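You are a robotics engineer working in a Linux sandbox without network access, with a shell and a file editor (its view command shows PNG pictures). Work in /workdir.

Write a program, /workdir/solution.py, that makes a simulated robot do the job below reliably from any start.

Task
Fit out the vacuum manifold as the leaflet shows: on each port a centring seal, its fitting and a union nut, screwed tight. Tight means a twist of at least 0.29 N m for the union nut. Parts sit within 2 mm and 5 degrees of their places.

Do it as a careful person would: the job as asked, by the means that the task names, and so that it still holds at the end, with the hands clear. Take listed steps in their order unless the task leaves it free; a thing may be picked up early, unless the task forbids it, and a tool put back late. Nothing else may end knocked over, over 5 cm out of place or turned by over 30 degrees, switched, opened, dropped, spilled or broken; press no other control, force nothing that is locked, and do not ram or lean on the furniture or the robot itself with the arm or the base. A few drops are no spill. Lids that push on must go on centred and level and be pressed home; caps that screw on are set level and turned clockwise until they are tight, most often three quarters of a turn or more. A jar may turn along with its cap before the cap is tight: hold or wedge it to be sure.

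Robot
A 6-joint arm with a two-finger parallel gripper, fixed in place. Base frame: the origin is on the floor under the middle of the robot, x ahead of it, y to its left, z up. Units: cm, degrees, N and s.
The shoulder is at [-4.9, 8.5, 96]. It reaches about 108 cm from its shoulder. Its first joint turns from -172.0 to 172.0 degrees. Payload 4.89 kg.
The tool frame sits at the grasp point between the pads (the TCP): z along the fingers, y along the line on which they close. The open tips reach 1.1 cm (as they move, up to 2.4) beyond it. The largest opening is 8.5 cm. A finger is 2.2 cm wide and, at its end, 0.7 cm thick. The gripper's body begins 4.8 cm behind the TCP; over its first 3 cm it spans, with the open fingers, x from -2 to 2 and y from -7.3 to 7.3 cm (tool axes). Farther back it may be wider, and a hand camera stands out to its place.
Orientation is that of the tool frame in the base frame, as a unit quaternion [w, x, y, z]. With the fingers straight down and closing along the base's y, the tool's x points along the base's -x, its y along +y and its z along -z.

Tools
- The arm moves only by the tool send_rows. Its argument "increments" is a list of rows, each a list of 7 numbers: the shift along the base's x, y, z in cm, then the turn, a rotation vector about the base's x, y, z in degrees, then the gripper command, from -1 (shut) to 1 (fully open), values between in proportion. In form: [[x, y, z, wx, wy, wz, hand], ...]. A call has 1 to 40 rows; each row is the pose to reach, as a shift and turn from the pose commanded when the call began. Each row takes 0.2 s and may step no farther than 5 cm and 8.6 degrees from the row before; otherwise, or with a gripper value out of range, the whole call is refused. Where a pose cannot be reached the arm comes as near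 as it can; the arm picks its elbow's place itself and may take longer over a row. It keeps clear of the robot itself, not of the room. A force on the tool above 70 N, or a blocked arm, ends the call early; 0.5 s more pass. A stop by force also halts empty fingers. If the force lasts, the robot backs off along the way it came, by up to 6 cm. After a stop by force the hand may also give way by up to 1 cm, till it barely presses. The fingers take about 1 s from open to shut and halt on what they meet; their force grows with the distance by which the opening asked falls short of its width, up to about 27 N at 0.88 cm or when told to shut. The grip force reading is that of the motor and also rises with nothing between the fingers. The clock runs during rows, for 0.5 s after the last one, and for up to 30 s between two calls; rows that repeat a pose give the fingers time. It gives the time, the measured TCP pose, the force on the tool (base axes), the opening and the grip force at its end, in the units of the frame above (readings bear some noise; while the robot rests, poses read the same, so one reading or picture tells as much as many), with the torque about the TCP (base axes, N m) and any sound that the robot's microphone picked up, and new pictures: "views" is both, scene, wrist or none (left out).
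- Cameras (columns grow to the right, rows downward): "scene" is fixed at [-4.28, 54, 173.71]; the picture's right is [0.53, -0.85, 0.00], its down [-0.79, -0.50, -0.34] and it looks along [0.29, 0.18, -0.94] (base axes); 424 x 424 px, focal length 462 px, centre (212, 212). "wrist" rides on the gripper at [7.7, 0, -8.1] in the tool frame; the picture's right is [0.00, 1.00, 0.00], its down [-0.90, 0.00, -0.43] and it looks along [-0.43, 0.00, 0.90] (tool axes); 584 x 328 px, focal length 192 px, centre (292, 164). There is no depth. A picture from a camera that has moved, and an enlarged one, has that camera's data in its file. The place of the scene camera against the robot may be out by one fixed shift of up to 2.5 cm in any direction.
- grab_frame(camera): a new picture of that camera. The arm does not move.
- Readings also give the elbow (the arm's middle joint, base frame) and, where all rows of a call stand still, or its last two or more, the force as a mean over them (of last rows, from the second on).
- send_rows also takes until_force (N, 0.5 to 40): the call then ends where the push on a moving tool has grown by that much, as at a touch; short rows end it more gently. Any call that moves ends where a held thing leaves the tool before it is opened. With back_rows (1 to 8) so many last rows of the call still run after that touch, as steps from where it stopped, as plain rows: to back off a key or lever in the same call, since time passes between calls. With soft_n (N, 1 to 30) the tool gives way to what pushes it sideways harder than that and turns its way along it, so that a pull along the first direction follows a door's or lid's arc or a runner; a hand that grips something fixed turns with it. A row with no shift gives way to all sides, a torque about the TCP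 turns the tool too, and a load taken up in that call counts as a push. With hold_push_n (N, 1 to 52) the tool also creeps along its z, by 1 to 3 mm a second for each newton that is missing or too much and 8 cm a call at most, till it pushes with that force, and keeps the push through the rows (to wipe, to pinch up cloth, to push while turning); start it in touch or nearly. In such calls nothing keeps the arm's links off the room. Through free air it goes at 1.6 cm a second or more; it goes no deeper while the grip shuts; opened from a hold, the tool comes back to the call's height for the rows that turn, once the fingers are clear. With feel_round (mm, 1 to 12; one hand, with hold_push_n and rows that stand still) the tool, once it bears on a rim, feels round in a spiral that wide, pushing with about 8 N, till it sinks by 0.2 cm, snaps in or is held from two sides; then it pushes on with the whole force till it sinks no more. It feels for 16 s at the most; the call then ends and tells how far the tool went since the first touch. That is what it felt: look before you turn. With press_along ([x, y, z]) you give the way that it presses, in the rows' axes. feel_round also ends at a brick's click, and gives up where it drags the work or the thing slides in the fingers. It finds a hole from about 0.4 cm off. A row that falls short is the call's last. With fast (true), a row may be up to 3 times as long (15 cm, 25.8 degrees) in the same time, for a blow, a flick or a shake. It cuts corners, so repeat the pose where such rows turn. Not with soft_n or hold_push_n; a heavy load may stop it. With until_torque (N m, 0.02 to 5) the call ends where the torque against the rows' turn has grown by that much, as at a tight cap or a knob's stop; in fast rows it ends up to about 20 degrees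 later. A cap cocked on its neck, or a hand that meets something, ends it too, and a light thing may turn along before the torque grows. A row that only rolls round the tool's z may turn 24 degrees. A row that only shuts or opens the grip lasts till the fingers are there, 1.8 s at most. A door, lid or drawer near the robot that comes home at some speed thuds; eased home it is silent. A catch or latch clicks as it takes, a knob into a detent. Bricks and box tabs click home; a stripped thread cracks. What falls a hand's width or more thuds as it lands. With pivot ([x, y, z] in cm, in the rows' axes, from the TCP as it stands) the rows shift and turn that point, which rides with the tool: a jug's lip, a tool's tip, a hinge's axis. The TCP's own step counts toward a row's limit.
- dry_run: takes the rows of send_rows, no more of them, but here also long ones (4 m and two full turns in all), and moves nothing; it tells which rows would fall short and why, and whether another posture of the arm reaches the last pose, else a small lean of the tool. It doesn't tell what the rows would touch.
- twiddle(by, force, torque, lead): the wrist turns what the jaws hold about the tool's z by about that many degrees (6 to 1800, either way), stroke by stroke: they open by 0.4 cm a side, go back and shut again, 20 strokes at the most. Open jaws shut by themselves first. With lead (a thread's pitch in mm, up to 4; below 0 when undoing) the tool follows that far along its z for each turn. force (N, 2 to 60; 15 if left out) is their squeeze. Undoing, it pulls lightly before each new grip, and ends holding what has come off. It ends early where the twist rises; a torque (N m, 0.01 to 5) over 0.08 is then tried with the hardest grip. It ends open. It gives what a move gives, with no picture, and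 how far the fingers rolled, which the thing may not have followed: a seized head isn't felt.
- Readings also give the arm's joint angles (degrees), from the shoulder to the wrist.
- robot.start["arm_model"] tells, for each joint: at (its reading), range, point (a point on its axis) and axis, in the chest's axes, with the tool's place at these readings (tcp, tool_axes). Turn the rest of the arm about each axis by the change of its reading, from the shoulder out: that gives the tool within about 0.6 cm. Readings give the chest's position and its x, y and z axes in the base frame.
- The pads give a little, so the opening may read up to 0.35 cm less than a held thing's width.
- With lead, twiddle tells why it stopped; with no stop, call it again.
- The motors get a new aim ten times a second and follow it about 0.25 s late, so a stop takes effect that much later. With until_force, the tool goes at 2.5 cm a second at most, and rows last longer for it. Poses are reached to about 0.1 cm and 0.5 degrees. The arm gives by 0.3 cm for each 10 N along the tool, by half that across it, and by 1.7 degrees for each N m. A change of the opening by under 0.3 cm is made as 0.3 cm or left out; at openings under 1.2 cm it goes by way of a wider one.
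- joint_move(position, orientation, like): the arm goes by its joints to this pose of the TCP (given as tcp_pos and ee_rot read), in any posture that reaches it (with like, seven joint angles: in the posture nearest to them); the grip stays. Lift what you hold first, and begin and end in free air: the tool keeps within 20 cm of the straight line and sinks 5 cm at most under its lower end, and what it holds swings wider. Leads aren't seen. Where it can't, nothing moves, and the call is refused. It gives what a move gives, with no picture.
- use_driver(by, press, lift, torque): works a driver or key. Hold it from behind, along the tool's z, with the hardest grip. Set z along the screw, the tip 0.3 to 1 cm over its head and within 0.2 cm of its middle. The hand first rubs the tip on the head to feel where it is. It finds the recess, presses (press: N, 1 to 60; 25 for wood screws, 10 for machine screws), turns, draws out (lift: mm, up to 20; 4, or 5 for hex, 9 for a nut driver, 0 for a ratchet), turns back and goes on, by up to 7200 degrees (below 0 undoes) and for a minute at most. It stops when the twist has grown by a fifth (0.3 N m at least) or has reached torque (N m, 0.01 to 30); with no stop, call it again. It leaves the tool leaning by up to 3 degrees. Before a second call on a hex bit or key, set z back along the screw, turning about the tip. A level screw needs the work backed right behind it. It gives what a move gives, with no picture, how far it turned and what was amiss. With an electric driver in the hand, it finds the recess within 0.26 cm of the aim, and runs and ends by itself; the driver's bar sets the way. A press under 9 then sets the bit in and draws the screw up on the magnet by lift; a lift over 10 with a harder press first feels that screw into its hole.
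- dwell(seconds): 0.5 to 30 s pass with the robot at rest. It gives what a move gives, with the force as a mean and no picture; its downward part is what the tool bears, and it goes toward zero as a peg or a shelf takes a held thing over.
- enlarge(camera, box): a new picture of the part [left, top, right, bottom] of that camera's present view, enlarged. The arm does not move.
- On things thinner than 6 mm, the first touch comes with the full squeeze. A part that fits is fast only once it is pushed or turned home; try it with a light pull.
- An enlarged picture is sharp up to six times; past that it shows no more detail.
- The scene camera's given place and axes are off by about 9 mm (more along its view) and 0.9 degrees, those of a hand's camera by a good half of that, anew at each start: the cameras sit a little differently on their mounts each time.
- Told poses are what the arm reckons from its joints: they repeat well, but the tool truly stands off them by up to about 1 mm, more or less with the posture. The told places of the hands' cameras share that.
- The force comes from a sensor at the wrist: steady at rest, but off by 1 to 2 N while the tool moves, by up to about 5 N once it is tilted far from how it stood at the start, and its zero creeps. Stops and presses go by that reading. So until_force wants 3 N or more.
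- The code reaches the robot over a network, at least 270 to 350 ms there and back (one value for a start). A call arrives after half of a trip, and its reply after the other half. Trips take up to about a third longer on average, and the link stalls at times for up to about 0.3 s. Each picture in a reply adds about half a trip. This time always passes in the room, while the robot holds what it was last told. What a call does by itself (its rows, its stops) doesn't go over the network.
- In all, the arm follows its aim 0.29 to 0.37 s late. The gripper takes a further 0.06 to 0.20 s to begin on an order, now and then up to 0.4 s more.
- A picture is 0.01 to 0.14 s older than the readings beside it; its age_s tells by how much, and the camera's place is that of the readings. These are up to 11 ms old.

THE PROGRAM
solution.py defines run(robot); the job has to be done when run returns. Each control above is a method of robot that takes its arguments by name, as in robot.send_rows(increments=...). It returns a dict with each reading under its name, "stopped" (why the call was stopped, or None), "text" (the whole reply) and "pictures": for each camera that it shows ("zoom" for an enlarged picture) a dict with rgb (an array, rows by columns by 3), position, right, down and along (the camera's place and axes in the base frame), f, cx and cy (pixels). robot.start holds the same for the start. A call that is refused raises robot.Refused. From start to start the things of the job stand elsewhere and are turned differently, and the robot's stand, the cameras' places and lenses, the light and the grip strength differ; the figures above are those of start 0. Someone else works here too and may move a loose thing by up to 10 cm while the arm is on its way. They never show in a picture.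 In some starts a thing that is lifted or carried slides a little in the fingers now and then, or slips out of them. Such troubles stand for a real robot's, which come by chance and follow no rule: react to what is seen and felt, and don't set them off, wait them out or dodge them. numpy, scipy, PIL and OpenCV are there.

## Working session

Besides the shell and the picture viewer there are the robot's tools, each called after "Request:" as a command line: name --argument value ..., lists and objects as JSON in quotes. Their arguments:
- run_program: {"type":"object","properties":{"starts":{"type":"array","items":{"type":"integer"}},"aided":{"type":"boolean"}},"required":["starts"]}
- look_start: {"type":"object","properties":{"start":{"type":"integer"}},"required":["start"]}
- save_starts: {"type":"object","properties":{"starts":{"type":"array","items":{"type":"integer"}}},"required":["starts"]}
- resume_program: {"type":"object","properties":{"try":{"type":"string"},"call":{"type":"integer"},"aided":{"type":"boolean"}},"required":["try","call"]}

Start 0 reads:
t: 0.0
tcp_pos: [19.59, 39.11, 108.77]
ee_rot: [0.0, 0.0, 1.0, 0.0]
wrist_force: [0.0, 0.0, 0.0]
moment: [0.0, 0.0, 0.0]
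gripper_width: 8.52
grip_force: 0.0
joint angles: [51.9, -13.3, 0.0, 109.8, 96.5, 90.0, 51.9]
elbow: [-0.61, -7.31, 137.39]
chest position: [-0.02, 0.0, 95.99]
chest axes: [[1.0, 0.0, 0.0], [0.0, 1.0, 0.0], [0.0, 0.0, 1.0]]
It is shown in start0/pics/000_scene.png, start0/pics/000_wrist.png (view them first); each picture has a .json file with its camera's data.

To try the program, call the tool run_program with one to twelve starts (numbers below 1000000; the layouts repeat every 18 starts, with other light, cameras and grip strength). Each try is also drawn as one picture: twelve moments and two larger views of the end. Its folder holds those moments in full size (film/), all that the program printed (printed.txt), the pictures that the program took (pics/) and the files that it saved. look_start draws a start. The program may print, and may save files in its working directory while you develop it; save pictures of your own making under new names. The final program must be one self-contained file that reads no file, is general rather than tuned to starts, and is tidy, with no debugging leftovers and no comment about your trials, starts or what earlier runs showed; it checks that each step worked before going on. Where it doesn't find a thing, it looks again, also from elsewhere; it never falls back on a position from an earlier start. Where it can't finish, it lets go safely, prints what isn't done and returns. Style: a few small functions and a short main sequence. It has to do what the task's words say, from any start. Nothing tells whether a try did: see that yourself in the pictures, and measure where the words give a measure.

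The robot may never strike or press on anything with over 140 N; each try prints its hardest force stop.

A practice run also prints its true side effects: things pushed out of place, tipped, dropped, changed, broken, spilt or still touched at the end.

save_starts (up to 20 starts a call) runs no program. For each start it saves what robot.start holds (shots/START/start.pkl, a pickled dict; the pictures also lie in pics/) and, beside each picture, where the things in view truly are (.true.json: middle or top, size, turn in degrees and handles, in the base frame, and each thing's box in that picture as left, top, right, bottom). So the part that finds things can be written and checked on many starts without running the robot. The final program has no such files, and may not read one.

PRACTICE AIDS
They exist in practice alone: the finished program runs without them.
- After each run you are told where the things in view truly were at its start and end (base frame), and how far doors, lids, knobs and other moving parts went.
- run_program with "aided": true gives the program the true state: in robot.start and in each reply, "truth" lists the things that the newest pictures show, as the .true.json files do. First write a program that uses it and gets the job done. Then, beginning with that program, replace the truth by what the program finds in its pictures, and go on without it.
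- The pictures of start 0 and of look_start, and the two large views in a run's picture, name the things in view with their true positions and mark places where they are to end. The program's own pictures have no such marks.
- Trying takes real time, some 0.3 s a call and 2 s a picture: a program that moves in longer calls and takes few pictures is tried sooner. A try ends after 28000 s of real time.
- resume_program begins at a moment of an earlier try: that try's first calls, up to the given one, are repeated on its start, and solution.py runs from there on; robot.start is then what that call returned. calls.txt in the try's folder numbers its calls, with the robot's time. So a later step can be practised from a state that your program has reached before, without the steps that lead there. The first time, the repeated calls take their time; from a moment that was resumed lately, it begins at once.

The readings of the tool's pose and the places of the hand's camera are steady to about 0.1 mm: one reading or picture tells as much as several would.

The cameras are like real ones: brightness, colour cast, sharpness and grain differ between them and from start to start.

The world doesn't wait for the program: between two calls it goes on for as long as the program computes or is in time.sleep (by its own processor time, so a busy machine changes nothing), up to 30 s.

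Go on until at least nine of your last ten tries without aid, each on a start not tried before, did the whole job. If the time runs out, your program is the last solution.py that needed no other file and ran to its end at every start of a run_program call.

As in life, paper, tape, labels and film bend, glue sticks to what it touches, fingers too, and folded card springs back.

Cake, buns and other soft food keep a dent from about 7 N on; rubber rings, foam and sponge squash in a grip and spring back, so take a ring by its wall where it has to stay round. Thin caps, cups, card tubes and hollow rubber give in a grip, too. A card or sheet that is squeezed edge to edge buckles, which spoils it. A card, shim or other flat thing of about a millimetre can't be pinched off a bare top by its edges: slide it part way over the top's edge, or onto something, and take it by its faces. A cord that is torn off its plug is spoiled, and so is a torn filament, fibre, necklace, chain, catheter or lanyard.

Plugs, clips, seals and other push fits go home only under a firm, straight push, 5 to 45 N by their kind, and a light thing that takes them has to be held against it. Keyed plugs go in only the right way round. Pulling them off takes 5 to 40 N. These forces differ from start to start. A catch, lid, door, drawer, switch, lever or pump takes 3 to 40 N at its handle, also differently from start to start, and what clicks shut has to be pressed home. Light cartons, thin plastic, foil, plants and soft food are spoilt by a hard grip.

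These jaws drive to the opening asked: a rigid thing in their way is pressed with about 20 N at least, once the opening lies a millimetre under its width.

```bash
cd /workdir; ls -laR . | head -50; cat start0/pics/*.json; nproc; free -g; python3 -c "import cv2, scipy, numpy; print(cv2.__version__, scipy.__version__, numpy.__version__)"
```

```text
.:
total 16
drwxr-xr-x  4 agent agent 4096 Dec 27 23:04 .
drwxr-xr-x 22 root  root  4096 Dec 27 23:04 ..
drwxr-xr-x  2 agent agent 4096 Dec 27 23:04 pics
drwxr-xr-x  3 agent agent 4096 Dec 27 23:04 start0

./pics:
total 8
drwxr-xr-x 2 agent agent 4096 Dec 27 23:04 .
drwxr-xr-x 4 agent agent 4096 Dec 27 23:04 ..

./start0:
total 12
drwxr-xr-x 3 agent agent 4096 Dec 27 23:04 .
drwxr-xr-x 4 agent agent 4096 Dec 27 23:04 ..
drwxr-xr-x 2 agent agent 4096 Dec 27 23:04 pics

./start0/pics:
total 680
drwxr-xr-x 2 agent agent   4096 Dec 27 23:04 .
drwxr-xr-x 3 agent agent   4096 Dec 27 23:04 ..
-rw-r--r-- 1 agent agent    193 Jan  1  1970 000_scene.json
-rw-r--r-- 1 agent agent 357520 Jan  1  1970 000_scene.png
-rw-r--r-- 1 agent agent    191 Jan  1  1970 000_wrist.json
-rw-r--r-- 1 agent agent 316819 Jan  1  1970 000_wrist.png
{"position": [-4.28, 54.0, 173.71], "right": [0.5332, -0.846, 0.0], "down": [-0.7944, -0.5007, -0.3439], "along": [0.2909, 0.1834, -0.939], "f": 462.0, "cx": 212.0, "cy": 212.0, "age_s": 0.089}{"position": [11.74, 39.03, 116.82], "right": [-0.001, 1.0, 0.001], "down": [0.9021, 0.0005, 0.4314], "along": [0.4314, 0.0013, -0.9021], "f": 191.7, "cx": 292.0, "cy": 164.0, "age_s": 0.031}2
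               total        used        free      shared  buff/cache   available
Mem:               3           0           3           0           0           3
Swap:              0           0           0
4.12.0 1.16.1 2.3.5
```

View /workdir/start0/pics/000_scene.png

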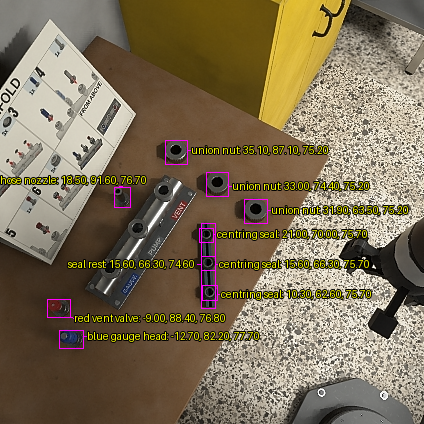

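View /workdir/start0/pics/000_wrist.png

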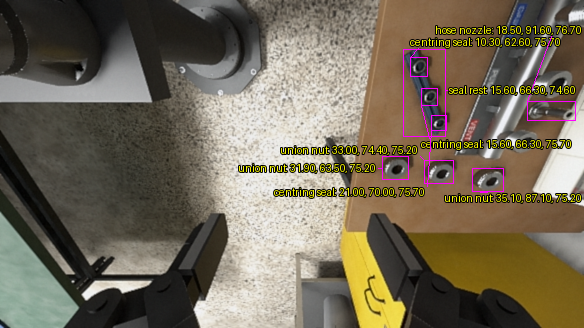

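Request:
save_starts --starts '[0,1,2,3,4,5,6,7,8,9,10,11,12,13,14,15,16,17]'

```text
shots/0: start.pkl, pics/000_scene.true.json, pics/000_wrist.true.json
shots/1: start.pkl, pics/000_scene.true.json, pics/000_wrist.true.json
shots/2: start.pkl, pics/000_scene.true.json, pics/000_wrist.true.json
shots/3: start.pkl, pics/000_scene.true.json, pics/000_wrist.true.json
shots/4: start.pkl, pics/000_scene.true.json, pics/000_wrist.true.json
shots/5: start.pkl, pics/000_scene.true.json, pics/000_wrist.true.json
shots/6: start.pkl, pics/000_scene.true.json, pics/000_wrist.true.json
shots/7: start.pkl, pics/000_scene.true.json, pics/000_wrist.true.json
shots/8: start.pkl, pics/000_scene.true.json, pics/000_wrist.true.json
shots/9: start.pkl, pics/000_scene.true.json, pics/000_wrist.true.json
shots/10: start.pkl, pics/000_scene.true.json, pics/000_wrist.true.json
shots/11: start.pkl, pics/000_scene.true.json, pics/000_wrist.true.json
shots/12: start.pkl, pics/000_scene.true.json, pics/000_wrist.true.json
shots/13: start.pkl, pics/000_scene.true.json, pics/000_wrist.true.json
shots/14: start.pkl, pics/000_scene.true.json, pics/000_wrist.true.json
shots/15: start.pkl, pics/000_scene.true.json, pics/000_wrist.true.json
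shots/16: start.pkl, pics/000_scene.true.json, pics/000_wrist.true.json
shots/17: start.pkl, pics/000_scene.true.json, pics/000_wrist.true.json
```

Request:
look_start --start 1

```text
t: 0.0
tcp_pos: [35.27, 34.56, 108.59]
ee_rot: [0.0, 0.0, 1.0, 0.0]
wrist_force: [0.0, 0.0, 0.0]
moment: [0.0, 0.0, 0.0]
gripper_width: 8.51
grip_force: 0.0
joint angles: [32.5, -7.5, 0.0, 105.3, 97.8, 90.0, 32.5]
elbow: [0.89, -2.4, 138.1]
chest position: [-0.01, 0.0, 96.01]
chest axes: [[1.0, 0.0, 0.0], [0.0, 1.0, 0.0], [0.0, 0.0, 1.0]]
pictures: runs/002_start1/pics/000_scene.png, runs/002_start1/pics/000_wrist.png
```

```bash
cd /workdir; ls shots/0/pics; cat shots/0/pics/000_scene.true.json; echo; cat shots/0/pics/000_wrist.true.json; python3 -c "
import pickle
d=pickle.load(open('shots/0/start.pkl','rb'))
for k,v in d.items():
    if k!='pictures': print(k, v)
print({k:{kk:(vv if kk!='rgb' else vv.shape) for kk,vv in v.items()} for k,v in d['pictures'].items()})
"
python3 -c "
from PIL import Image
W=Image.new('RGB',(424*3,424*3))
for j in range(2):
  for i in range(9):
    W.paste(Image.open(f'shots/{j*9+i}/pics/000_scene.png'),((i%3)*424,(i//3)*424))
  W.save(f'pics/all{j}.png')
"
```

```text
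000_scene.json
000_scene.png
000_scene.true.json
000_wrist.json
000_wrist.png
000_wrist.true.json
{"time_s": 0.0, "things": [{"name": "centring seal", "centre": [10.3, 62.6, 75.7], "size": [3.2, 3.2, 1.1], "yaw": 35.0, "tilt": 0, "foot_top_z": [75.2, 76.3], "box": [202, 285, 217, 300]}, {"name": "blue gauge head", "centre": [-12.7, 82.2, 77.7], "size": [3.6, 3.6, 7.4], "yaw": -108.0, "tilt": 0, "foot_top_z": [74.0, 81.4], "box": [59, 330, 83, 348]}, {"name": "centring seal", "centre": [15.6, 66.3, 75.7], "size": [3.2, 3.2, 1.1], "yaw": 35.0, "tilt": 0, "foot_top_z": [75.2, 76.3], "box": [201, 256, 215, 270]}, {"name": "hose nozzle", "centre": [18.5, 91.6, 76.7], "size": [3.6, 3.6, 5.4], "yaw": 13.0, "tilt": 0, "foot_top_z": [74.0, 79.4], "box": [114, 187, 130, 207]}, {"name": "centring seal", "centre": [21.0, 70.0, 75.7], "size": [3.2, 3.2, 1.1], "yaw": 35.0, "tilt": 0, "foot_top_z": [75.2, 76.3], "box": [199, 228, 213, 242]}, {"name": "red vent valve", "centre": [-9.0, 88.4, 76.8], "size": [3.6, 3.6, 5.6], "yaw": -76.0, "tilt": 0, "foot_top_z": [74.0, 79.6], "box": [47, 299, 70, 317]}, {"name": "union nut", "centre": [33.0, 74.4, 75.2], "size": [5.2, 5.2, 2.5], "yaw": 49.0, "tilt": 0, "foot_top_z": [74.0, 76.5], "box": [206, 172, 228, 196]}, {"name": "union nut", "centre": [35.1, 87.1, 75.2], "size": [5.2, 5.2, 2.5], "yaw": -67.0, "tilt": 0, "foot_top_z": [74.0, 76.5], "box": [165, 140, 187, 164]}, {"name": "union nut", "centre": [31.9, 63.5, 75.2], "size": [5.2, 5.2, 2.5], "yaw": 13.0, "tilt": 0, "foot_top_z": [74.0, 76.5], "box": [244, 199, 267, 223]}, {"name": "seal rest", "centre": [15.6, 66.3, 74.6], "size": [19.0, 2.0, 1.2], "yaw": 35.0, "tilt": 0, "foot_top_z": [74.0, 75.2], "box": [201, 223, 215, 308]}]}
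{"time_s": 0.0, "things": [{"name": "centring seal", "centre": [10.3, 62.6, 75.7], "size": [3.2, 3.2, 1.1], "yaw": 35.0, "tilt": 0, "foot_top_z": [75.2, 76.3], "box": [410, 57, 427, 76]}, {"name": "blue gauge head", "centre": [-12.7, 82.2, 77.7], "size": [3.6, 3.6, 7.4], "yaw": -108.0, "tilt": 0, "foot_top_z": [74.0, 81.4]}, {"name": "centring seal", "centre": [15.6, 66.3, 75.7], "size": [3.2, 3.2, 1.1], "yaw": 35.0, "tilt": 0, "foot_top_z": [75.2, 76.3], "box": [421, 88, 437, 105]}, {"name": "hose nozzle", "centre": [18.5, 91.6, 76.7], "size": [3.6, 3.6, 5.4], "yaw": 13.0, "tilt": 0, "foot_top_z": [74.0, 79.4], "box": [527, 101, 575, 120]}, {"name": "centring seal", "centre": [21.0, 70.0, 75.7], "size": [3.2, 3.2, 1.1], "yaw": 35.0, "tilt": 0, "foot_top_z": [75.2, 76.3], "box": [431, 115, 446, 130]}, {"name": "red vent valve", "centre": [-9.0, 88.4, 76.8], "size": [3.6, 3.6, 5.6], "yaw": -76.0, "tilt": 0, "foot_top_z": [74.0, 79.6]}, {"name": "union nut", "centre": [33.0, 74.4, 75.2], "size": [5.2, 5.2, 2.5], "yaw": 49.0, "tilt": 0, "foot_top_z": [74.0, 76.5], "box": [424, 160, 453, 183]}, {"name": "union nut", "centre": [35.1, 87.1, 75.2], "size": [5.2, 5.2, 2.5], "yaw": -67.0, "tilt": 0, "foot_top_z": [74.0, 76.5], "box": [472, 168, 503, 191]}, {"name": "union nut", "centre": [31.9, 63.5, 75.2], "size": [5.2, 5.2, 2.5], "yaw": 13.0, "tilt": 0, "foot_top_z": [74.0, 76.5], "box": [382, 156, 408, 179]}, {"name": "seal rest", "centre": [15.6, 66.3, 74.6], "size": [19.0, 2.0, 1.2], "yaw": 35.0, "tilt": 0, "foot_top_z": [74.0, 75.2], "box": [403, 49, 445, 136]}]}stopped None
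text t: 0.0
tcp_pos: [19.59, 39.11, 108.77]
ee_rot: [0.0, 0.0, 1.0, 0.0]
wrist_force: [0.0, 0.0, 0.0]
moment: [0.0, 0.0, 0.0]
gripper_width: 8.52
grip_force: 0.0
joint angles: [51.9, -13.3, 0.0, 109.8, 96.5, 90.0, 51.9]
elbow: [-0.61, -7.31, 137.39]
chest position: [-0.02, 0.0, 95.99]
chest axes: [[1.0, 0.0, 0.0], [0.0, 1.0, 0.0], [0.0, 0.0, 1.0]]
t 0.0
tcp_pos [19.59, 39.11, 108.77]
ee_rot [0.0, 0.0, 1.0, 0.0]
wrist_force [0.0, 0.0, 0.0]
moment [0.0, 0.0, 0.0]
gripper_width 8.52
grip_force 0.0
joint angles [51.9, -13.3, 0.0, 109.8, 96.5, 90.0, 51.9]
elbow [-0.61, -7.31, 137.39]
chest position [-0.02, 0.0, 95.99]
chest axes [[1.0, 0.0, 0.0], [0.0, 1.0, 0.0], [0.0, 0.0, 1.0]]
arm_model {'at': [51.94, -13.34, 0.0, 109.75, 96.47, 90.01, 51.94], 'range': [[-170.0, 170.0], [-95.0, 112.0], [0.0, 0.0], [2.0, 164.0], [-66.0, 273.0], [-170.0, 170.0], [-175.0, 175.0]], 'point': [[6.0, 0.0, 0.0], [-4.87, 8.51, 0.0], [-4.87, 8.51, 0.0], [-0.6, -7.29, 41.35], [23.42, 23.38, 36.98], [13.42, 31.21, 36.98], [19.59, 39.09, 26.99]], 'axis': [[0.0, 0.0, 1.0], [-0.7874, 0.6165, 0.0], [0.0, 0.0, 0.0], [-0.7874, 0.6165, 0.0], [0.7874, -0.6165, 0.0], [-0.6165, -0.7874, -0.001], [0.0007, 0.0007, -1.0]], 'slides': [False, False, False, False, False, False, False], 'tcp': [19.6, 39.1, 12.78], 'tool_axes': [[-1.0, -0.0001, -0.0007], [-0.0001, 1.0, 0.0007], [0.0007, 0.0007, -1.0]]}
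{'scene': {'position': array([ -4.28,  54.  , 173.71]), 'right': array([ 0.5332, -0.846 ,  0.    ]), 'down': array([-0.7944, -0.5007, -0.3439]), 'along': array([ 0.2909,  0.1834, -0.939 ]), 'f': 462.0, 'cx': 212.0, 'cy': 212.0, 'age_s': 0.089, 'rgb': (424, 424, 3)}, 'wrist': {'position': array([ 11.74,  39.03, 116.82]), 'right': array([-0.001,  1.   ,  0.001]), 'down': array([9.021e-01, 5.000e-04, 4.314e-01]), 'along': array([ 0.4314,  0.0013, -0.9021]), 'f': 191.7, 'cx': 292.0, 'cy': 164.0, 'age_s': 0.031, 'rgb': (328, 584, 3)}}
```

View /workdir/pics/all0.png

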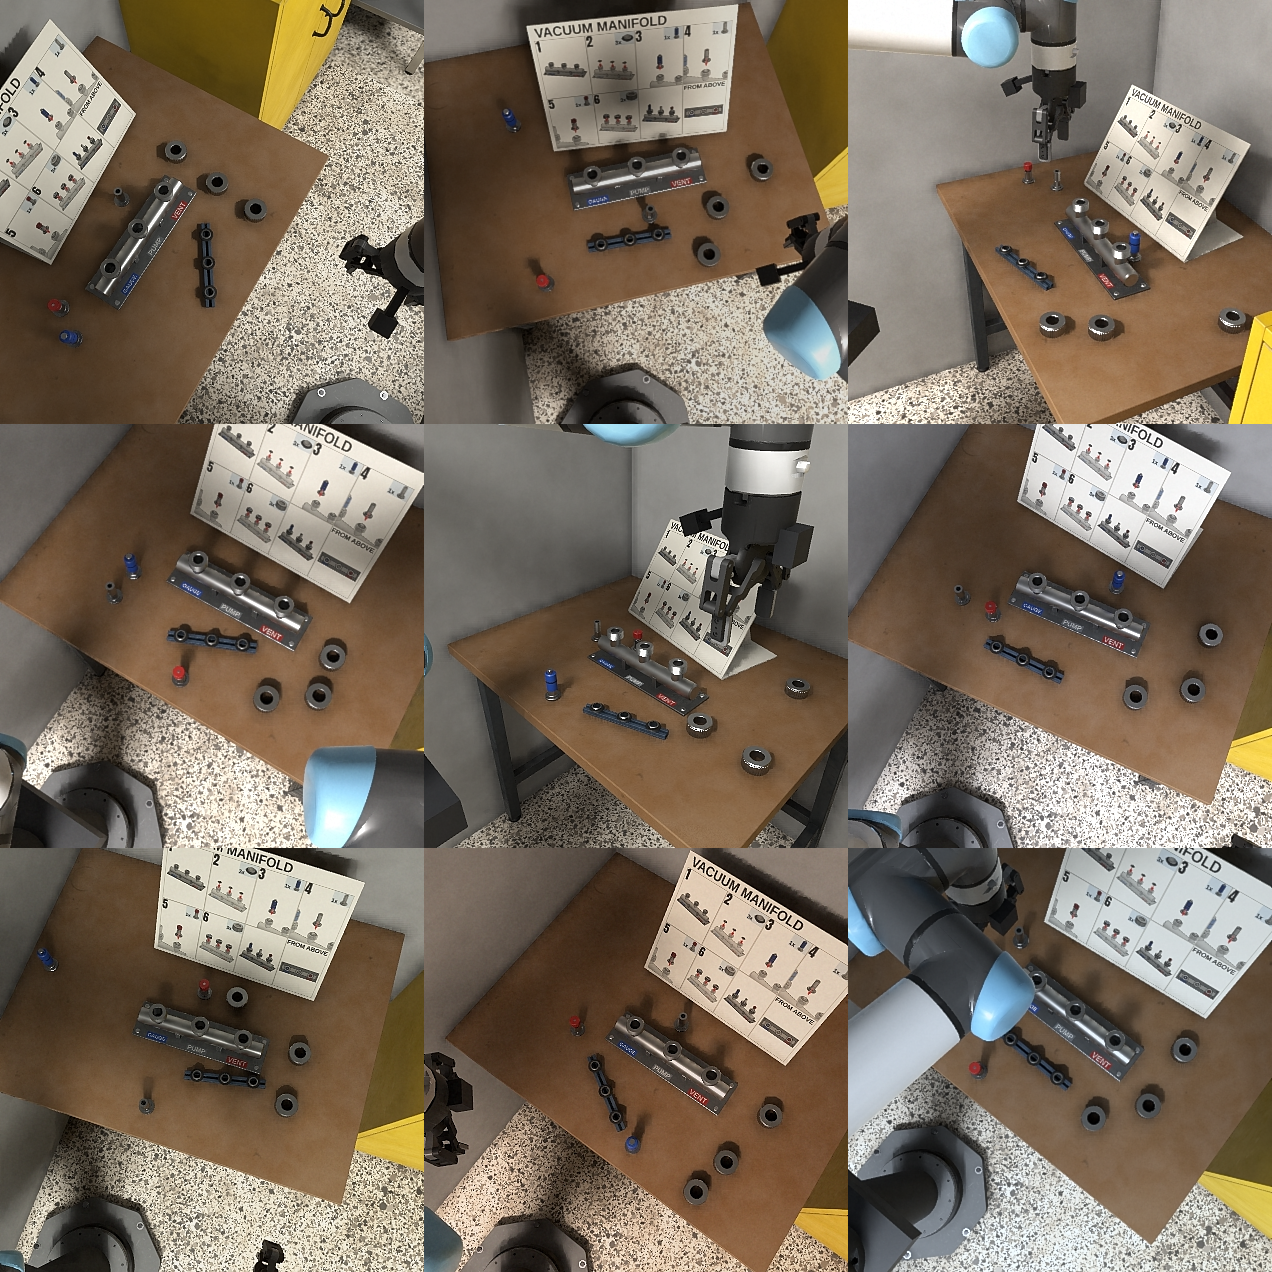

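View /workdir/pics/all1.png

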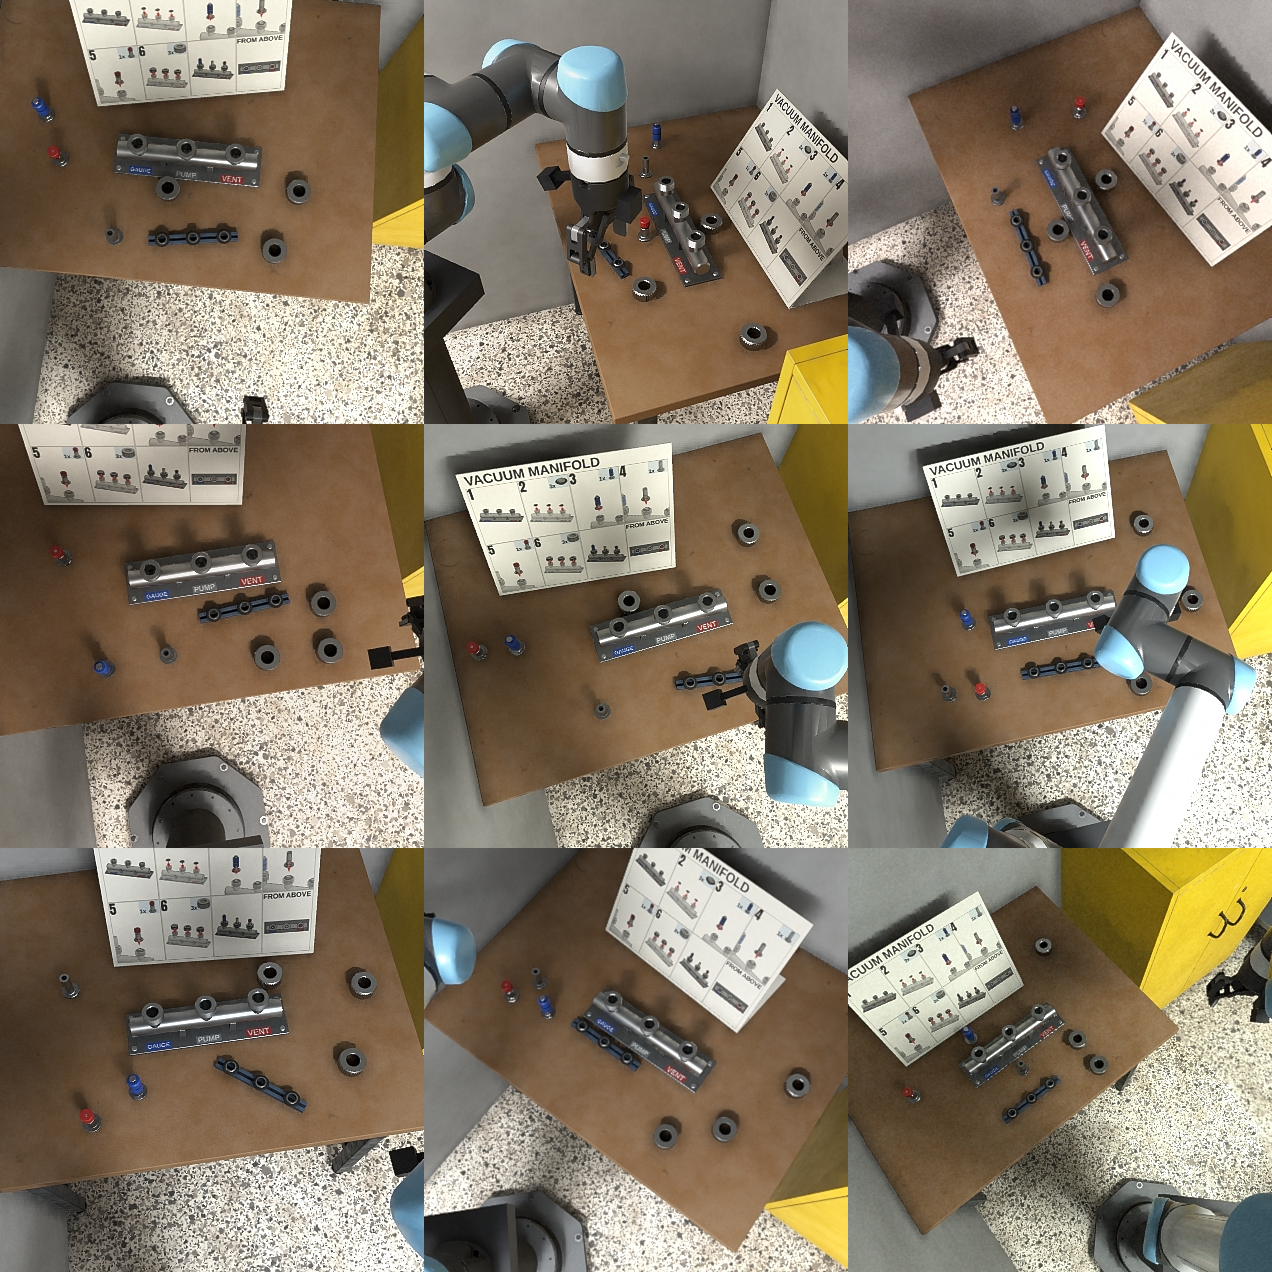

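```bash
cd /workdir; python3 -c "
import pickle, json, numpy as np
for s in range(18):
    d=pickle.load(open(f'shots/{s}/start.pkl','rb'))
    t=json.load(open(f'shots/{s}/pics/000_scene.true.json'))['things']
    c=d['pictures']['scene']; w=d['pictures']['wrist']
    print('==',s,'tcp',d['tcp_pos'],d['ee_rot'],'chest',d['chest position'],'cam',c['position'],c['along'],c['f'],c['rgb'].shape,'wf',w['f'], w['rgb'].shape, 'J',d['joint angles'])
    print('   ',[(x['name'].split()[-1],x['centre'],x['size']) for x in t if x['name']!='centring seal'])
"
cat > solution.py <<'E'
def run(robot):
    r = robot.enlarge(camera="scene", box=[90, 0, 320, 160])
    r = robot.enlarge(camera="scene", box=[100, 30, 210, 100])
    r = robot.enlarge(camera="scene", box=[205, 15, 315, 90])
    r = robot.enlarge(camera="scene", box=[115, 85, 215, 155])
    r = robot.enlarge(camera="scene", box=[210, 75, 310, 145])
    r = robot.enlarge(camera="scene", box=[140, 130, 290, 260])
    print(r["text"]); print({k:(v if k!='rgb' else v.shape) for k,v in r["pictures"]["zoom"].items()})
E
```

```text
== 0 tcp [19.59, 39.11, 108.77] [0.0, 0.0, 1.0, 0.0] chest [-0.02, 0.0, 95.99] cam [ -4.28  54.   173.71] [ 0.2909  0.1834 -0.939 ] 462.0 (424, 424, 3) wf 191.7 (328, 584, 3) J [51.9, -13.3, 0.0, 109.8, 96.5, 90.0, 51.9]
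    [('head', [-12.7, 82.2, 77.7], [3.6, 3.6, 7.4]), ('nozzle', [18.5, 91.6, 76.7], [3.6, 3.6, 5.4]), ('valve', [-9.0, 88.4, 76.8], [3.6, 3.6, 5.6]), ('nut', [33.0, 74.4, 75.2], [5.2, 5.2, 2.5]), ('nut', [35.1, 87.1, 75.2], [5.2, 5.2, 2.5]), ('nut', [31.9, 63.5, 75.2], [5.2, 5.2, 2.5]), ('rest', [15.6, 66.3, 74.6], [19.0, 2.0, 1.2])]
== 1 tcp [35.27, 34.56, 108.59] [0.0, 0.0, 1.0, 0.0] chest [-0.01, 0.0, 96.01] cam [  8.71  29.42 174.63] [ 0.06    0.2669 -0.9619] 463.6 (424, 424, 3) wf 191.7 (328, 584, 3) J [32.5, -7.5, 0.0, 105.3, 97.8, 90.0, 32.5]
    [('head', [-8.2, 87.1, 77.7], [3.6, 3.6, 7.4]), ('nozzle', [18.9, 57.6, 76.7], [3.6, 3.6, 5.4]), ('valve', [-7.0, 47.3, 76.8], [3.6, 3.6, 5.6]), ('nut', [47.1, 62.2, 75.2], [5.2, 5.2, 2.5]), ('nut', [29.4, 45.4, 75.2], [5.2, 5.2, 2.5]), ('nut', [34.4, 55.5, 75.2], [5.2, 5.2, 2.5]), ('rest', [13.1, 52.6, 74.6], [19.0, 2.0, 1.2])]
== 2 tcp [45.26, 35.36, 109.8] [0.0, 0.0, 1.0, 0.0] chest [0.01, 0.01, 95.99] cam [ 80.07 -54.75 157.09] [-0.2946  0.7829 -0.548 ] 582.5 (424, 424, 3) wf 191.7 (328, 584, 3) J [27.3, 2.9, 0.0, 93.6, 96.5, 90.0, 27.3]
    [('head', [57.6, 53.8, 77.7], [3.6, 3.6, 7.4]), ('nozzle', [29.4, 77.2, 76.7], [3.6, 3.6, 5.4]), ('valve', [20.4, 78.0, 76.8], [3.6, 3.6, 5.6]), ('nut', [48.5, 25.4, 75.2], [5.2, 5.2, 2.5]), ('nut', [81.6, 39.3, 75.2], [5.2, 5.2, 2.5]), ('nut', [57.8, 28.0, 75.2], [5.2, 5.2, 2.5]), ('rest', [35.2, 41.0, 74.6], [19.0, 2.0, 1.2])]
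== 3 tcp [50.58, 38.87, 106.27] [-0.001, 0.002, 1.0, -0.001] chest [0.01, 0.01, 96.0] cam [ 30.86  27.88 167.32] [-0.1816  0.2984 -0.937 ] 477.5 (424, 424, 3) wf 191.7 (328, 584, 3) J [28.0, 12.4, 0.0, 87.9, 100.1, 90.0, 28.2]
    [('head', [-10.4, 60.8, 77.7], [3.6, 3.6, 7.4]), ('nozzle', [-10.7, 53.7, 76.7], [3.6, 3.6, 5.4]), ('valve', [11.8, 45.3, 76.8], [3.6, 3.6, 5.6]), ('nut', [37.6, 56.1, 75.2], [5.2, 5.2, 2.5]), ('nut', [29.0, 50.3, 75.2], [5.2, 5.2, 2.5]), ('nut', [36.4, 64.9, 75.2], [5.2, 5.2, 2.5])]
== 4 tcp [43.81, 41.07, 110.95] [0.0, 0.0, 1.0, 0.0] chest [-0.01, 0.02, 96.02] cam [6.6320e+01 8.0000e-02 1.3429e+02] [-0.6144  0.6006 -0.5117] 434.9 (424, 424, 3) wf 191.7 (328, 584, 3) J [33.5, 6.9, 0.0, 87.5, 94.4, 90.0, 33.5]
    [('head', [-1.1, 42.0, 77.7], [3.6, 3.6, 7.4]), ('nozzle', [-13.4, 65.8, 76.7], [3.6, 3.6, 5.4]), ('valve', [-1.6, 69.5, 76.8], [3.6, 3.6, 5.6]), ('nut', [28.7, 56.7, 75.2], [5.2, 5.2, 2.5]), ('nut', [36.7, 82.3, 75.2], [5.2, 5.2, 2.5]), ('nut', [41.9, 56.5, 75.2], [5.2, 5.2, 2.5])]
== 5 tcp [49.61, 31.58, 104.96] [-0.001, 0.0, 1.0, 0.0] chest [0.01, 0.02, 95.99] cam [ 24.6   33.93 176.  ] [-0.1386  0.3033 -0.9428] 485.4 (424, 424, 3) wf 191.7 (328, 584, 3) J [21.5, 5.5, 0.0, 98.0, 103.4, 89.9, 21.5]
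    [('head', [18.4, 81.7, 77.7], [3.6, 3.6, 7.4]), ('nozzle', [-12.9, 64.5, 76.7], [3.6, 3.6, 5.4]), ('valve', [-4.6, 63.7, 76.8], [3.6, 3.6, 5.6]), ('nut', [32.0, 58.9, 75.2], [5.2, 5.2, 2.5]), ('nut', [42.1, 78.8, 75.2], [5.2, 5.2, 2.5]), ('nut', [42.7, 65.4, 75.2], [5.2, 5.2, 2.5])]
== 6 tcp [41.59, 28.29, 102.33] [-0.001, 0.0, 1.0, 0.0] chest [-0.01, 0.01, 96.01] cam [ 30.69  40.83 176.1 ] [-0.078   0.2419 -0.9672] 446.0 (424, 424, 3) wf 191.7 (328, 584, 3) J [21.3, -5.2, 0.0, 112.7, 107.3, 89.9, 21.3]
    [('head', [-23.6, 78.4, 77.7], [3.6, 3.6, 7.4]), ('nozzle', [11.5, 52.3, 76.7], [3.6, 3.6, 5.4]), ('valve', [15.3, 83.1, 76.8], [3.6, 3.6, 5.6]), ('nut', [41.7, 62.1, 75.2], [5.2, 5.2, 2.5]), ('nut', [23.4, 83.6, 75.2], [5.2, 5.2, 2.5]), ('nut', [41.4, 74.8, 75.2], [5.2, 5.2, 2.5])]
== 7 tcp [20.33, 38.39, 108.29] [0.0, 0.0, 1.0, 0.0] chest [-0.01, -0.0, 95.99] cam [ 44.44  22.19 170.3 ] [ 0.049   0.2918 -0.9552] 426.6 (424, 424, 3) wf 191.7 (328, 584, 3) J [50.4, -13.9, 0.0, 110.9, 97.0, 90.0, 50.5]
    [('head', [44.9, 34.3, 77.7], [3.6, 3.6, 7.4]), ('nozzle', [60.9, 61.1, 76.7], [3.6, 3.6, 5.4]), ('valve', [36.0, 64.0, 76.8], [3.6, 3.6, 5.6]), ('nut', [76.0, 35.7, 75.2], [5.2, 5.2, 2.5]), ('nut', [56.5, 22.5, 75.2], [5.2, 5.2, 2.5]), ('nut', [64.1, 27.5, 75.2], [5.2, 5.2, 2.5]), ('rest', [40.6, 47.3, 74.6], [19.0, 2.0, 1.2])]
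== 8 tcp [-1.87, 63.16, 103.87] [0.0, 0.0, 1.0, 0.0] chest [-0.02, -0.0, 96.0] cam [ 25.7   45.91 168.87] [-0.1006  0.1295 -0.9865] 447.0 (424, 424, 3) wf 191.7 (328, 584, 3) J [85.0, 19.1, 0.0, 82.8, 101.9, 90.0, 85.0]
    [('head', [-8.4, 63.3, 77.7], [3.6, 3.6, 7.4]), ('nozzle', [-7.8, 74.1, 76.7], [3.6, 3.6, 5.4]), ('valve', [4.0, 45.6, 76.8], [3.6, 3.6, 5.6]), ('nut', [36.7, 61.9, 75.2], [5.2, 5.2, 2.5]), ('nut', [35.6, 76.2, 75.2], [5.2, 5.2, 2.5]), ('nut', [29.3, 52.7, 75.2], [5.2, 5.2, 2.5]), ('rest', [11.7, 54.9, 74.6], [19.0, 2.0, 1.2]), ('leaflet', [13.4, 92.6, 87.3], [42.0, 19.3, 26.5])]
== 9 tcp [27.17, 33.77, 109.64] [0.001, 0.0, 1.0, 0.0] chest [-0.0, 0.0, 96.0] cam [ 19.64  51.73 175.37] [-0.0192  0.1949 -0.9806] 478.6 (424, 424, 3) wf 191.7 (328, 584, 3) J [38.3, -15.8, 0.0, 110.3, 94.5, 90.0, 38.3]
    [('head', [-19.5, 89.4, 77.7], [3.6, 3.6, 7.4]), ('nozzle', [-0.6, 63.6, 76.7], [3.6, 3.6, 5.4]), ('valve', [-14.8, 79.5, 76.8], [3.6, 3.6, 5.6]), ('nut', [9.6, 74.9, 75.2], [5.2, 5.2, 2.5]), ('nut', [33.2, 63.9, 75.2], [5.2, 5.2, 2.5]), ('nut', [37.4, 77.0, 75.2], [5.2, 5.2, 2.5])]
== 10 tcp [52.71, 6.36, 110.81] [0.0, 0.0, 1.0, 0.001] chest [-0.0, 0.01, 96.01] cam [ 84.68 -44.18 169.58] [-0.3578  0.6498 -0.6706] 582.5 (424, 424, 3) wf 191.7 (328, 584, 3) J [-8.8, -5.2, 0.0, 100.0, 94.8, 89.9, -8.8]
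    [('head', [24.7, 78.9, 77.7], [3.6, 3.6, 7.4]), ('nozzle', [28.1, 65.7, 76.7], [3.6, 3.6, 5.4]), ('valve', [39.1, 44.4, 76.8], [3.6, 3.6, 5.6]), ('nut', [71.9, 28.2, 75.2], [5.2, 5.2, 2.5]), ('nut', [51.7, 54.5, 75.2], [5.2, 5.2, 2.5]), ('nut', [47.1, 29.0, 75.2], [5.2, 5.2, 2.5])]
== 11 tcp [35.26, 40.79, 106.13] [0.0, 0.0, 1.0, 0.0] chest [0.01, -0.01, 96.02] cam [ 41.15  57.01 169.6 ] [-0.2978  0.1441 -0.9437] 434.2 (424, 424, 3) wf 191.7 (328, 584, 3) J [38.8, 0.1, 0.0, 101.9, 102.0, 90.0, 38.8]
    [('head', [-14.5, 72.6, 77.7], [3.6, 3.6, 7.4]), ('nozzle', [2.3, 60.2, 76.7], [3.6, 3.6, 5.4]), ('valve', [-10.5, 88.5, 76.8], [3.6, 3.6, 5.6]), ('nut', [16.2, 69.6, 75.2], [5.2, 5.2, 2.5]), ('nut', [9.8, 85.5, 75.2], [5.2, 5.2, 2.5]), ('nut', [34.4, 73.0, 75.2], [5.2, 5.2, 2.5]), ('rest', [16.4, 61.6, 74.6], [19.0, 2.0, 1.2])]
== 12 tcp [39.63, 42.09, 108.56] [-0.001, 0.001, 1.0, -0.001] chest [-0.02, -0.01, 96.01] cam [ 11.34  40.46 176.78] [ 0.0211  0.1381 -0.9902] 509.9 (424, 424, 3) wf 191.7 (328, 584, 3) J [37.0, 4.6, 0.0, 93.5, 98.1, 90.0, 37.1]
    [('head', [-9.3, 50.1, 77.7], [3.6, 3.6, 7.4]), ('nozzle', [3.5, 50.9, 76.7], [3.6, 3.6, 5.4]), ('valve', [-15.4, 74.7, 76.8], [3.6, 3.6, 5.6]), ('nut', [36.0, 46.7, 75.2], [5.2, 5.2, 2.5]), ('nut', [23.3, 47.2, 75.2], [5.2, 5.2, 2.5]), ('nut', [36.4, 56.4, 75.2], [5.2, 5.2, 2.5]), ('rest', [20.5, 58.1, 74.6], [19.0, 2.0, 1.2])]
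== 13 tcp [9.48, 43.68, 102.33] [0.0, 0.0, 1.0, 0.0] chest [0.01, 0.01, 95.99] cam [-12.08  38.13 180.52] [ 0.0774  0.2567 -0.9634] 483.9 (424, 424, 3) wf 191.7 (328, 584, 3) J [67.6, -7.8, 0.0, 115.0, 107.2, 90.0, 67.7]
    [('head', [-30.1, 71.5, 77.7], [3.6, 3.6, 7.4]), ('nozzle', [-15.4, 51.9, 76.7], [3.6, 3.6, 5.4]), ('valve', [-38.6, 72.9, 76.8], [3.6, 3.6, 5.6]), ('nut', [29.8, 82.3, 75.2], [5.2, 5.2, 2.5]), ('nut', [-2.6, 74.1, 75.2], [5.2, 5.2, 2.5]), ('nut', [29.4, 67.2, 75.2], [5.2, 5.2, 2.5]), ('rest', [11.2, 51.1, 74.6], [19.0, 2.0, 1.2])]
== 14 tcp [26.48, 43.81, 104.72] [0.001, 0.0, 1.0, -0.001] chest [-0.01, 0.0, 95.99] cam [  5.19  10.43 207.6 ] [ 0.0753  0.3274 -0.9419] 582.5 (424, 424, 3) wf 191.7 (328, 584, 3) J [49.0, -2.1, 0.0, 106.1, 104.0, 90.1, 48.9]
    [('head', [-8.0, 65.9, 77.7], [3.6, 3.6, 7.4]), ('nozzle', [-15.5, 49.0, 76.7], [3.6, 3.6, 5.4]), ('valve', [-7.7, 47.5, 76.8], [3.6, 3.6, 5.6]), ('nut', [29.3, 41.1, 75.2], [5.2, 5.2, 2.5]), ('nut', [47.2, 58.9, 75.2], [5.2, 5.2, 2.5]), ('nut', [41.1, 82.2, 75.2], [5.2, 5.2, 2.5]), ('rest', [11.7, 49.2, 74.6], [19.0, 2.0, 1.2])]
== 15 tcp [36.11, 32.03, 111.12] [-0.001, -0.001, 1.0, 0.0] chest [0.0, 0.02, 95.98] cam [  8.94  24.33 173.61] [ 0.0567  0.379  -0.9237] 562.3 (424, 424, 3) wf 191.7 (328, 584, 3) J [29.0, -9.8, 0.0, 103.5, 93.6, 90.0, 28.9]
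    [('head', [-2.0, 60.0, 77.7], [3.6, 3.6, 7.4]), ('nozzle', [-13.7, 83.9, 76.7], [3.6, 3.6, 5.4]), ('valve', [-11.1, 55.0, 76.8], [3.6, 3.6, 5.6]), ('nut', [39.5, 59.3, 75.2], [5.2, 5.2, 2.5]), ('nut', [27.3, 80.5, 75.2], [5.2, 5.2, 2.5]), ('nut', [45.7, 75.3, 75.2], [5.2, 5.2, 2.5])]
== 16 tcp [10.45, 54.46, 101.44] [0.0, 0.0, 1.0, 0.0] chest [0.01, -0.01, 96.01] cam [ 40.98   5.54 174.45] [ 0.0453  0.337  -0.9404] 477.8 (424, 424, 3) wf 191.7 (328, 584, 3) J [71.1, 7.9, 0.0, 100.7, 108.5, 90.0, 71.1]
    [('head', [27.1, 55.7, 77.7], [3.6, 3.6, 7.4]), ('nozzle', [25.8, 63.7, 76.7], [3.6, 3.6, 5.4]), ('valve', [18.9, 61.2, 76.8], [3.6, 3.6, 5.6]), ('nut', [49.4, 22.0, 75.2], [5.2, 5.2, 2.5]), ('nut', [80.1, 28.8, 75.2], [5.2, 5.2, 2.5]), ('nut', [62.2, 21.6, 75.2], [5.2, 5.2, 2.5]), ('rest', [39.4, 45.3, 74.6], [19.0, 2.0, 1.2])]
== 17 tcp [55.91, 4.4, 103.33] [0.001, 0.0, 1.0, 0.0] chest [0.01, -0.01, 96.0] cam [ 14.19  36.57 172.97] [ 0.3312  0.0372 -0.9428] 374.9 (424, 424, 3) wf 191.7 (328, 584, 3) J [-10.5, 0.9, 0.0, 105.4, 106.4, 90.0, -10.5]
    [('head', [53.2, 68.2, 77.7], [3.6, 3.6, 7.4]), ('nozzle', [45.4, 51.9, 76.7], [3.6, 3.6, 5.4]), ('valve', [34.4, 80.9, 76.8], [3.6, 3.6, 5.6]), ('nut', [48.6, 30.7, 75.2], [5.2, 5.2, 2.5]), ('nut', [55.6, 37.4, 75.2], [5.2, 5.2, 2.5]), ('nut', [86.3, 51.1, 75.2], [5.2, 5.2, 2.5])]
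```

Request:
run_program --starts '[1]'

```text
start 1: the program ran to its end; ended at 3 s after 6 calls; force stops 0; side effects: none; picture: runs/003_start1/film.png
truly, at the start (base frame, cm): centring seal middle [6.6, 52.9, 75.7], turned -3.0 degrees; blue gauge head middle [-8.2, 87.1, 77.7], turned 92.0 degrees; centring seal middle [13.1, 52.6, 75.7], turned -3.0 degrees; hose nozzle middle [18.9, 57.6, 76.7], turned 93.0 degrees; centring seal middle [19.6, 52.3, 75.7], turned -3.0 degrees; red vent valve middle [-7.0, 47.3, 76.8], turned 87.0 degrees; union nut middle [47.1, 62.2, 75.2], turned -179.0 degrees; union nut middle [29.4, 45.4, 75.2], turned -151.0 degrees; union nut middle [34.4, 55.5, 75.2], turned -71.0 degrees; seal rest middle [13.1, 52.6, 74.6], turned -3.0 degrees
truly, at the end (base frame, cm): centring seal middle [6.6, 52.9, 75.7], turned -3.0 degrees; blue gauge head middle [-8.2, 87.1, 77.7], turned 92.0 degrees; centring seal middle [13.1, 52.6, 75.7], turned -3.0 degrees; hose nozzle middle [18.9, 57.6, 76.7], turned 93.0 degrees; centring seal middle [19.6, 52.3, 75.7], turned -3.0 degrees; red vent valve middle [-7.0, 47.3, 76.8], turned 87.0 degrees; union nut middle [47.1, 62.2, 75.2], turned -179.0 degrees; union nut middle [29.4, 45.4, 75.2], turned -151.0 degrees; union nut middle [34.4, 55.5, 75.2], turned -71.0 degrees; seal rest middle [13.1, 52.6, 74.6], turned -3.0 degrees
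2.83 times; it has an f, cx and cy of its own
{'position': array([  8.71,  29.42, 174.63]), 'right': array([ 0.9756, -0.2194,  0.    ]), 'down': array([-0.2111, -0.9384, -0.2735]), 'along': array([ 0.06  ,  0.2669, -0.9619]), 'f': 1310.4, 'cx': 203.5, 'cy': 260.1, 'age_s': 0.089, 'rgb': (424, 424, 3)}
```

```bash
cd /workdir; ls -R runs/003_start1; cat runs/003_start1/calls.txt; python3 -c "
from PIL import Image
import glob
fs=sorted(glob.glob('runs/003_start1/pics/*zoom.png'))
W=Image.new('RGB',(636*3,636*2))
for i,f in enumerate(fs):
    W.paste(Image.open(f).resize((636,636),Image.LANCZOS),((i%3)*636,(i//3)*636))
W.save('pics/z.png')
"
```

```text
runs/003_start1:
calls.txt
film
film.png
pics
printed.txt
solution.py

runs/003_start1/film:
00_0s.png
01_0s.png
02_0s.png
03_0s.png
04_0s.png
05_0s.png
06_3s.png
07_3s.png
08_3s.png
09_3s.png
10_3s.png
11_3s.png

runs/003_start1/pics:
000_scene.json
000_scene.png
000_wrist.json
000_wrist.png
001_zoom.json
001_zoom.png
002_zoom.json
002_zoom.png
003_zoom.json
003_zoom.png
004_zoom.json
004_zoom.png
005_zoom.json
005_zoom.png
006_zoom.json
006_zoom.png
1 0.2 s enlarge
2 0.6 s enlarge
3 1.1 s enlarge
4 1.6 s enlarge
5 2.1 s enlarge
6 2.6 s enlarge
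```

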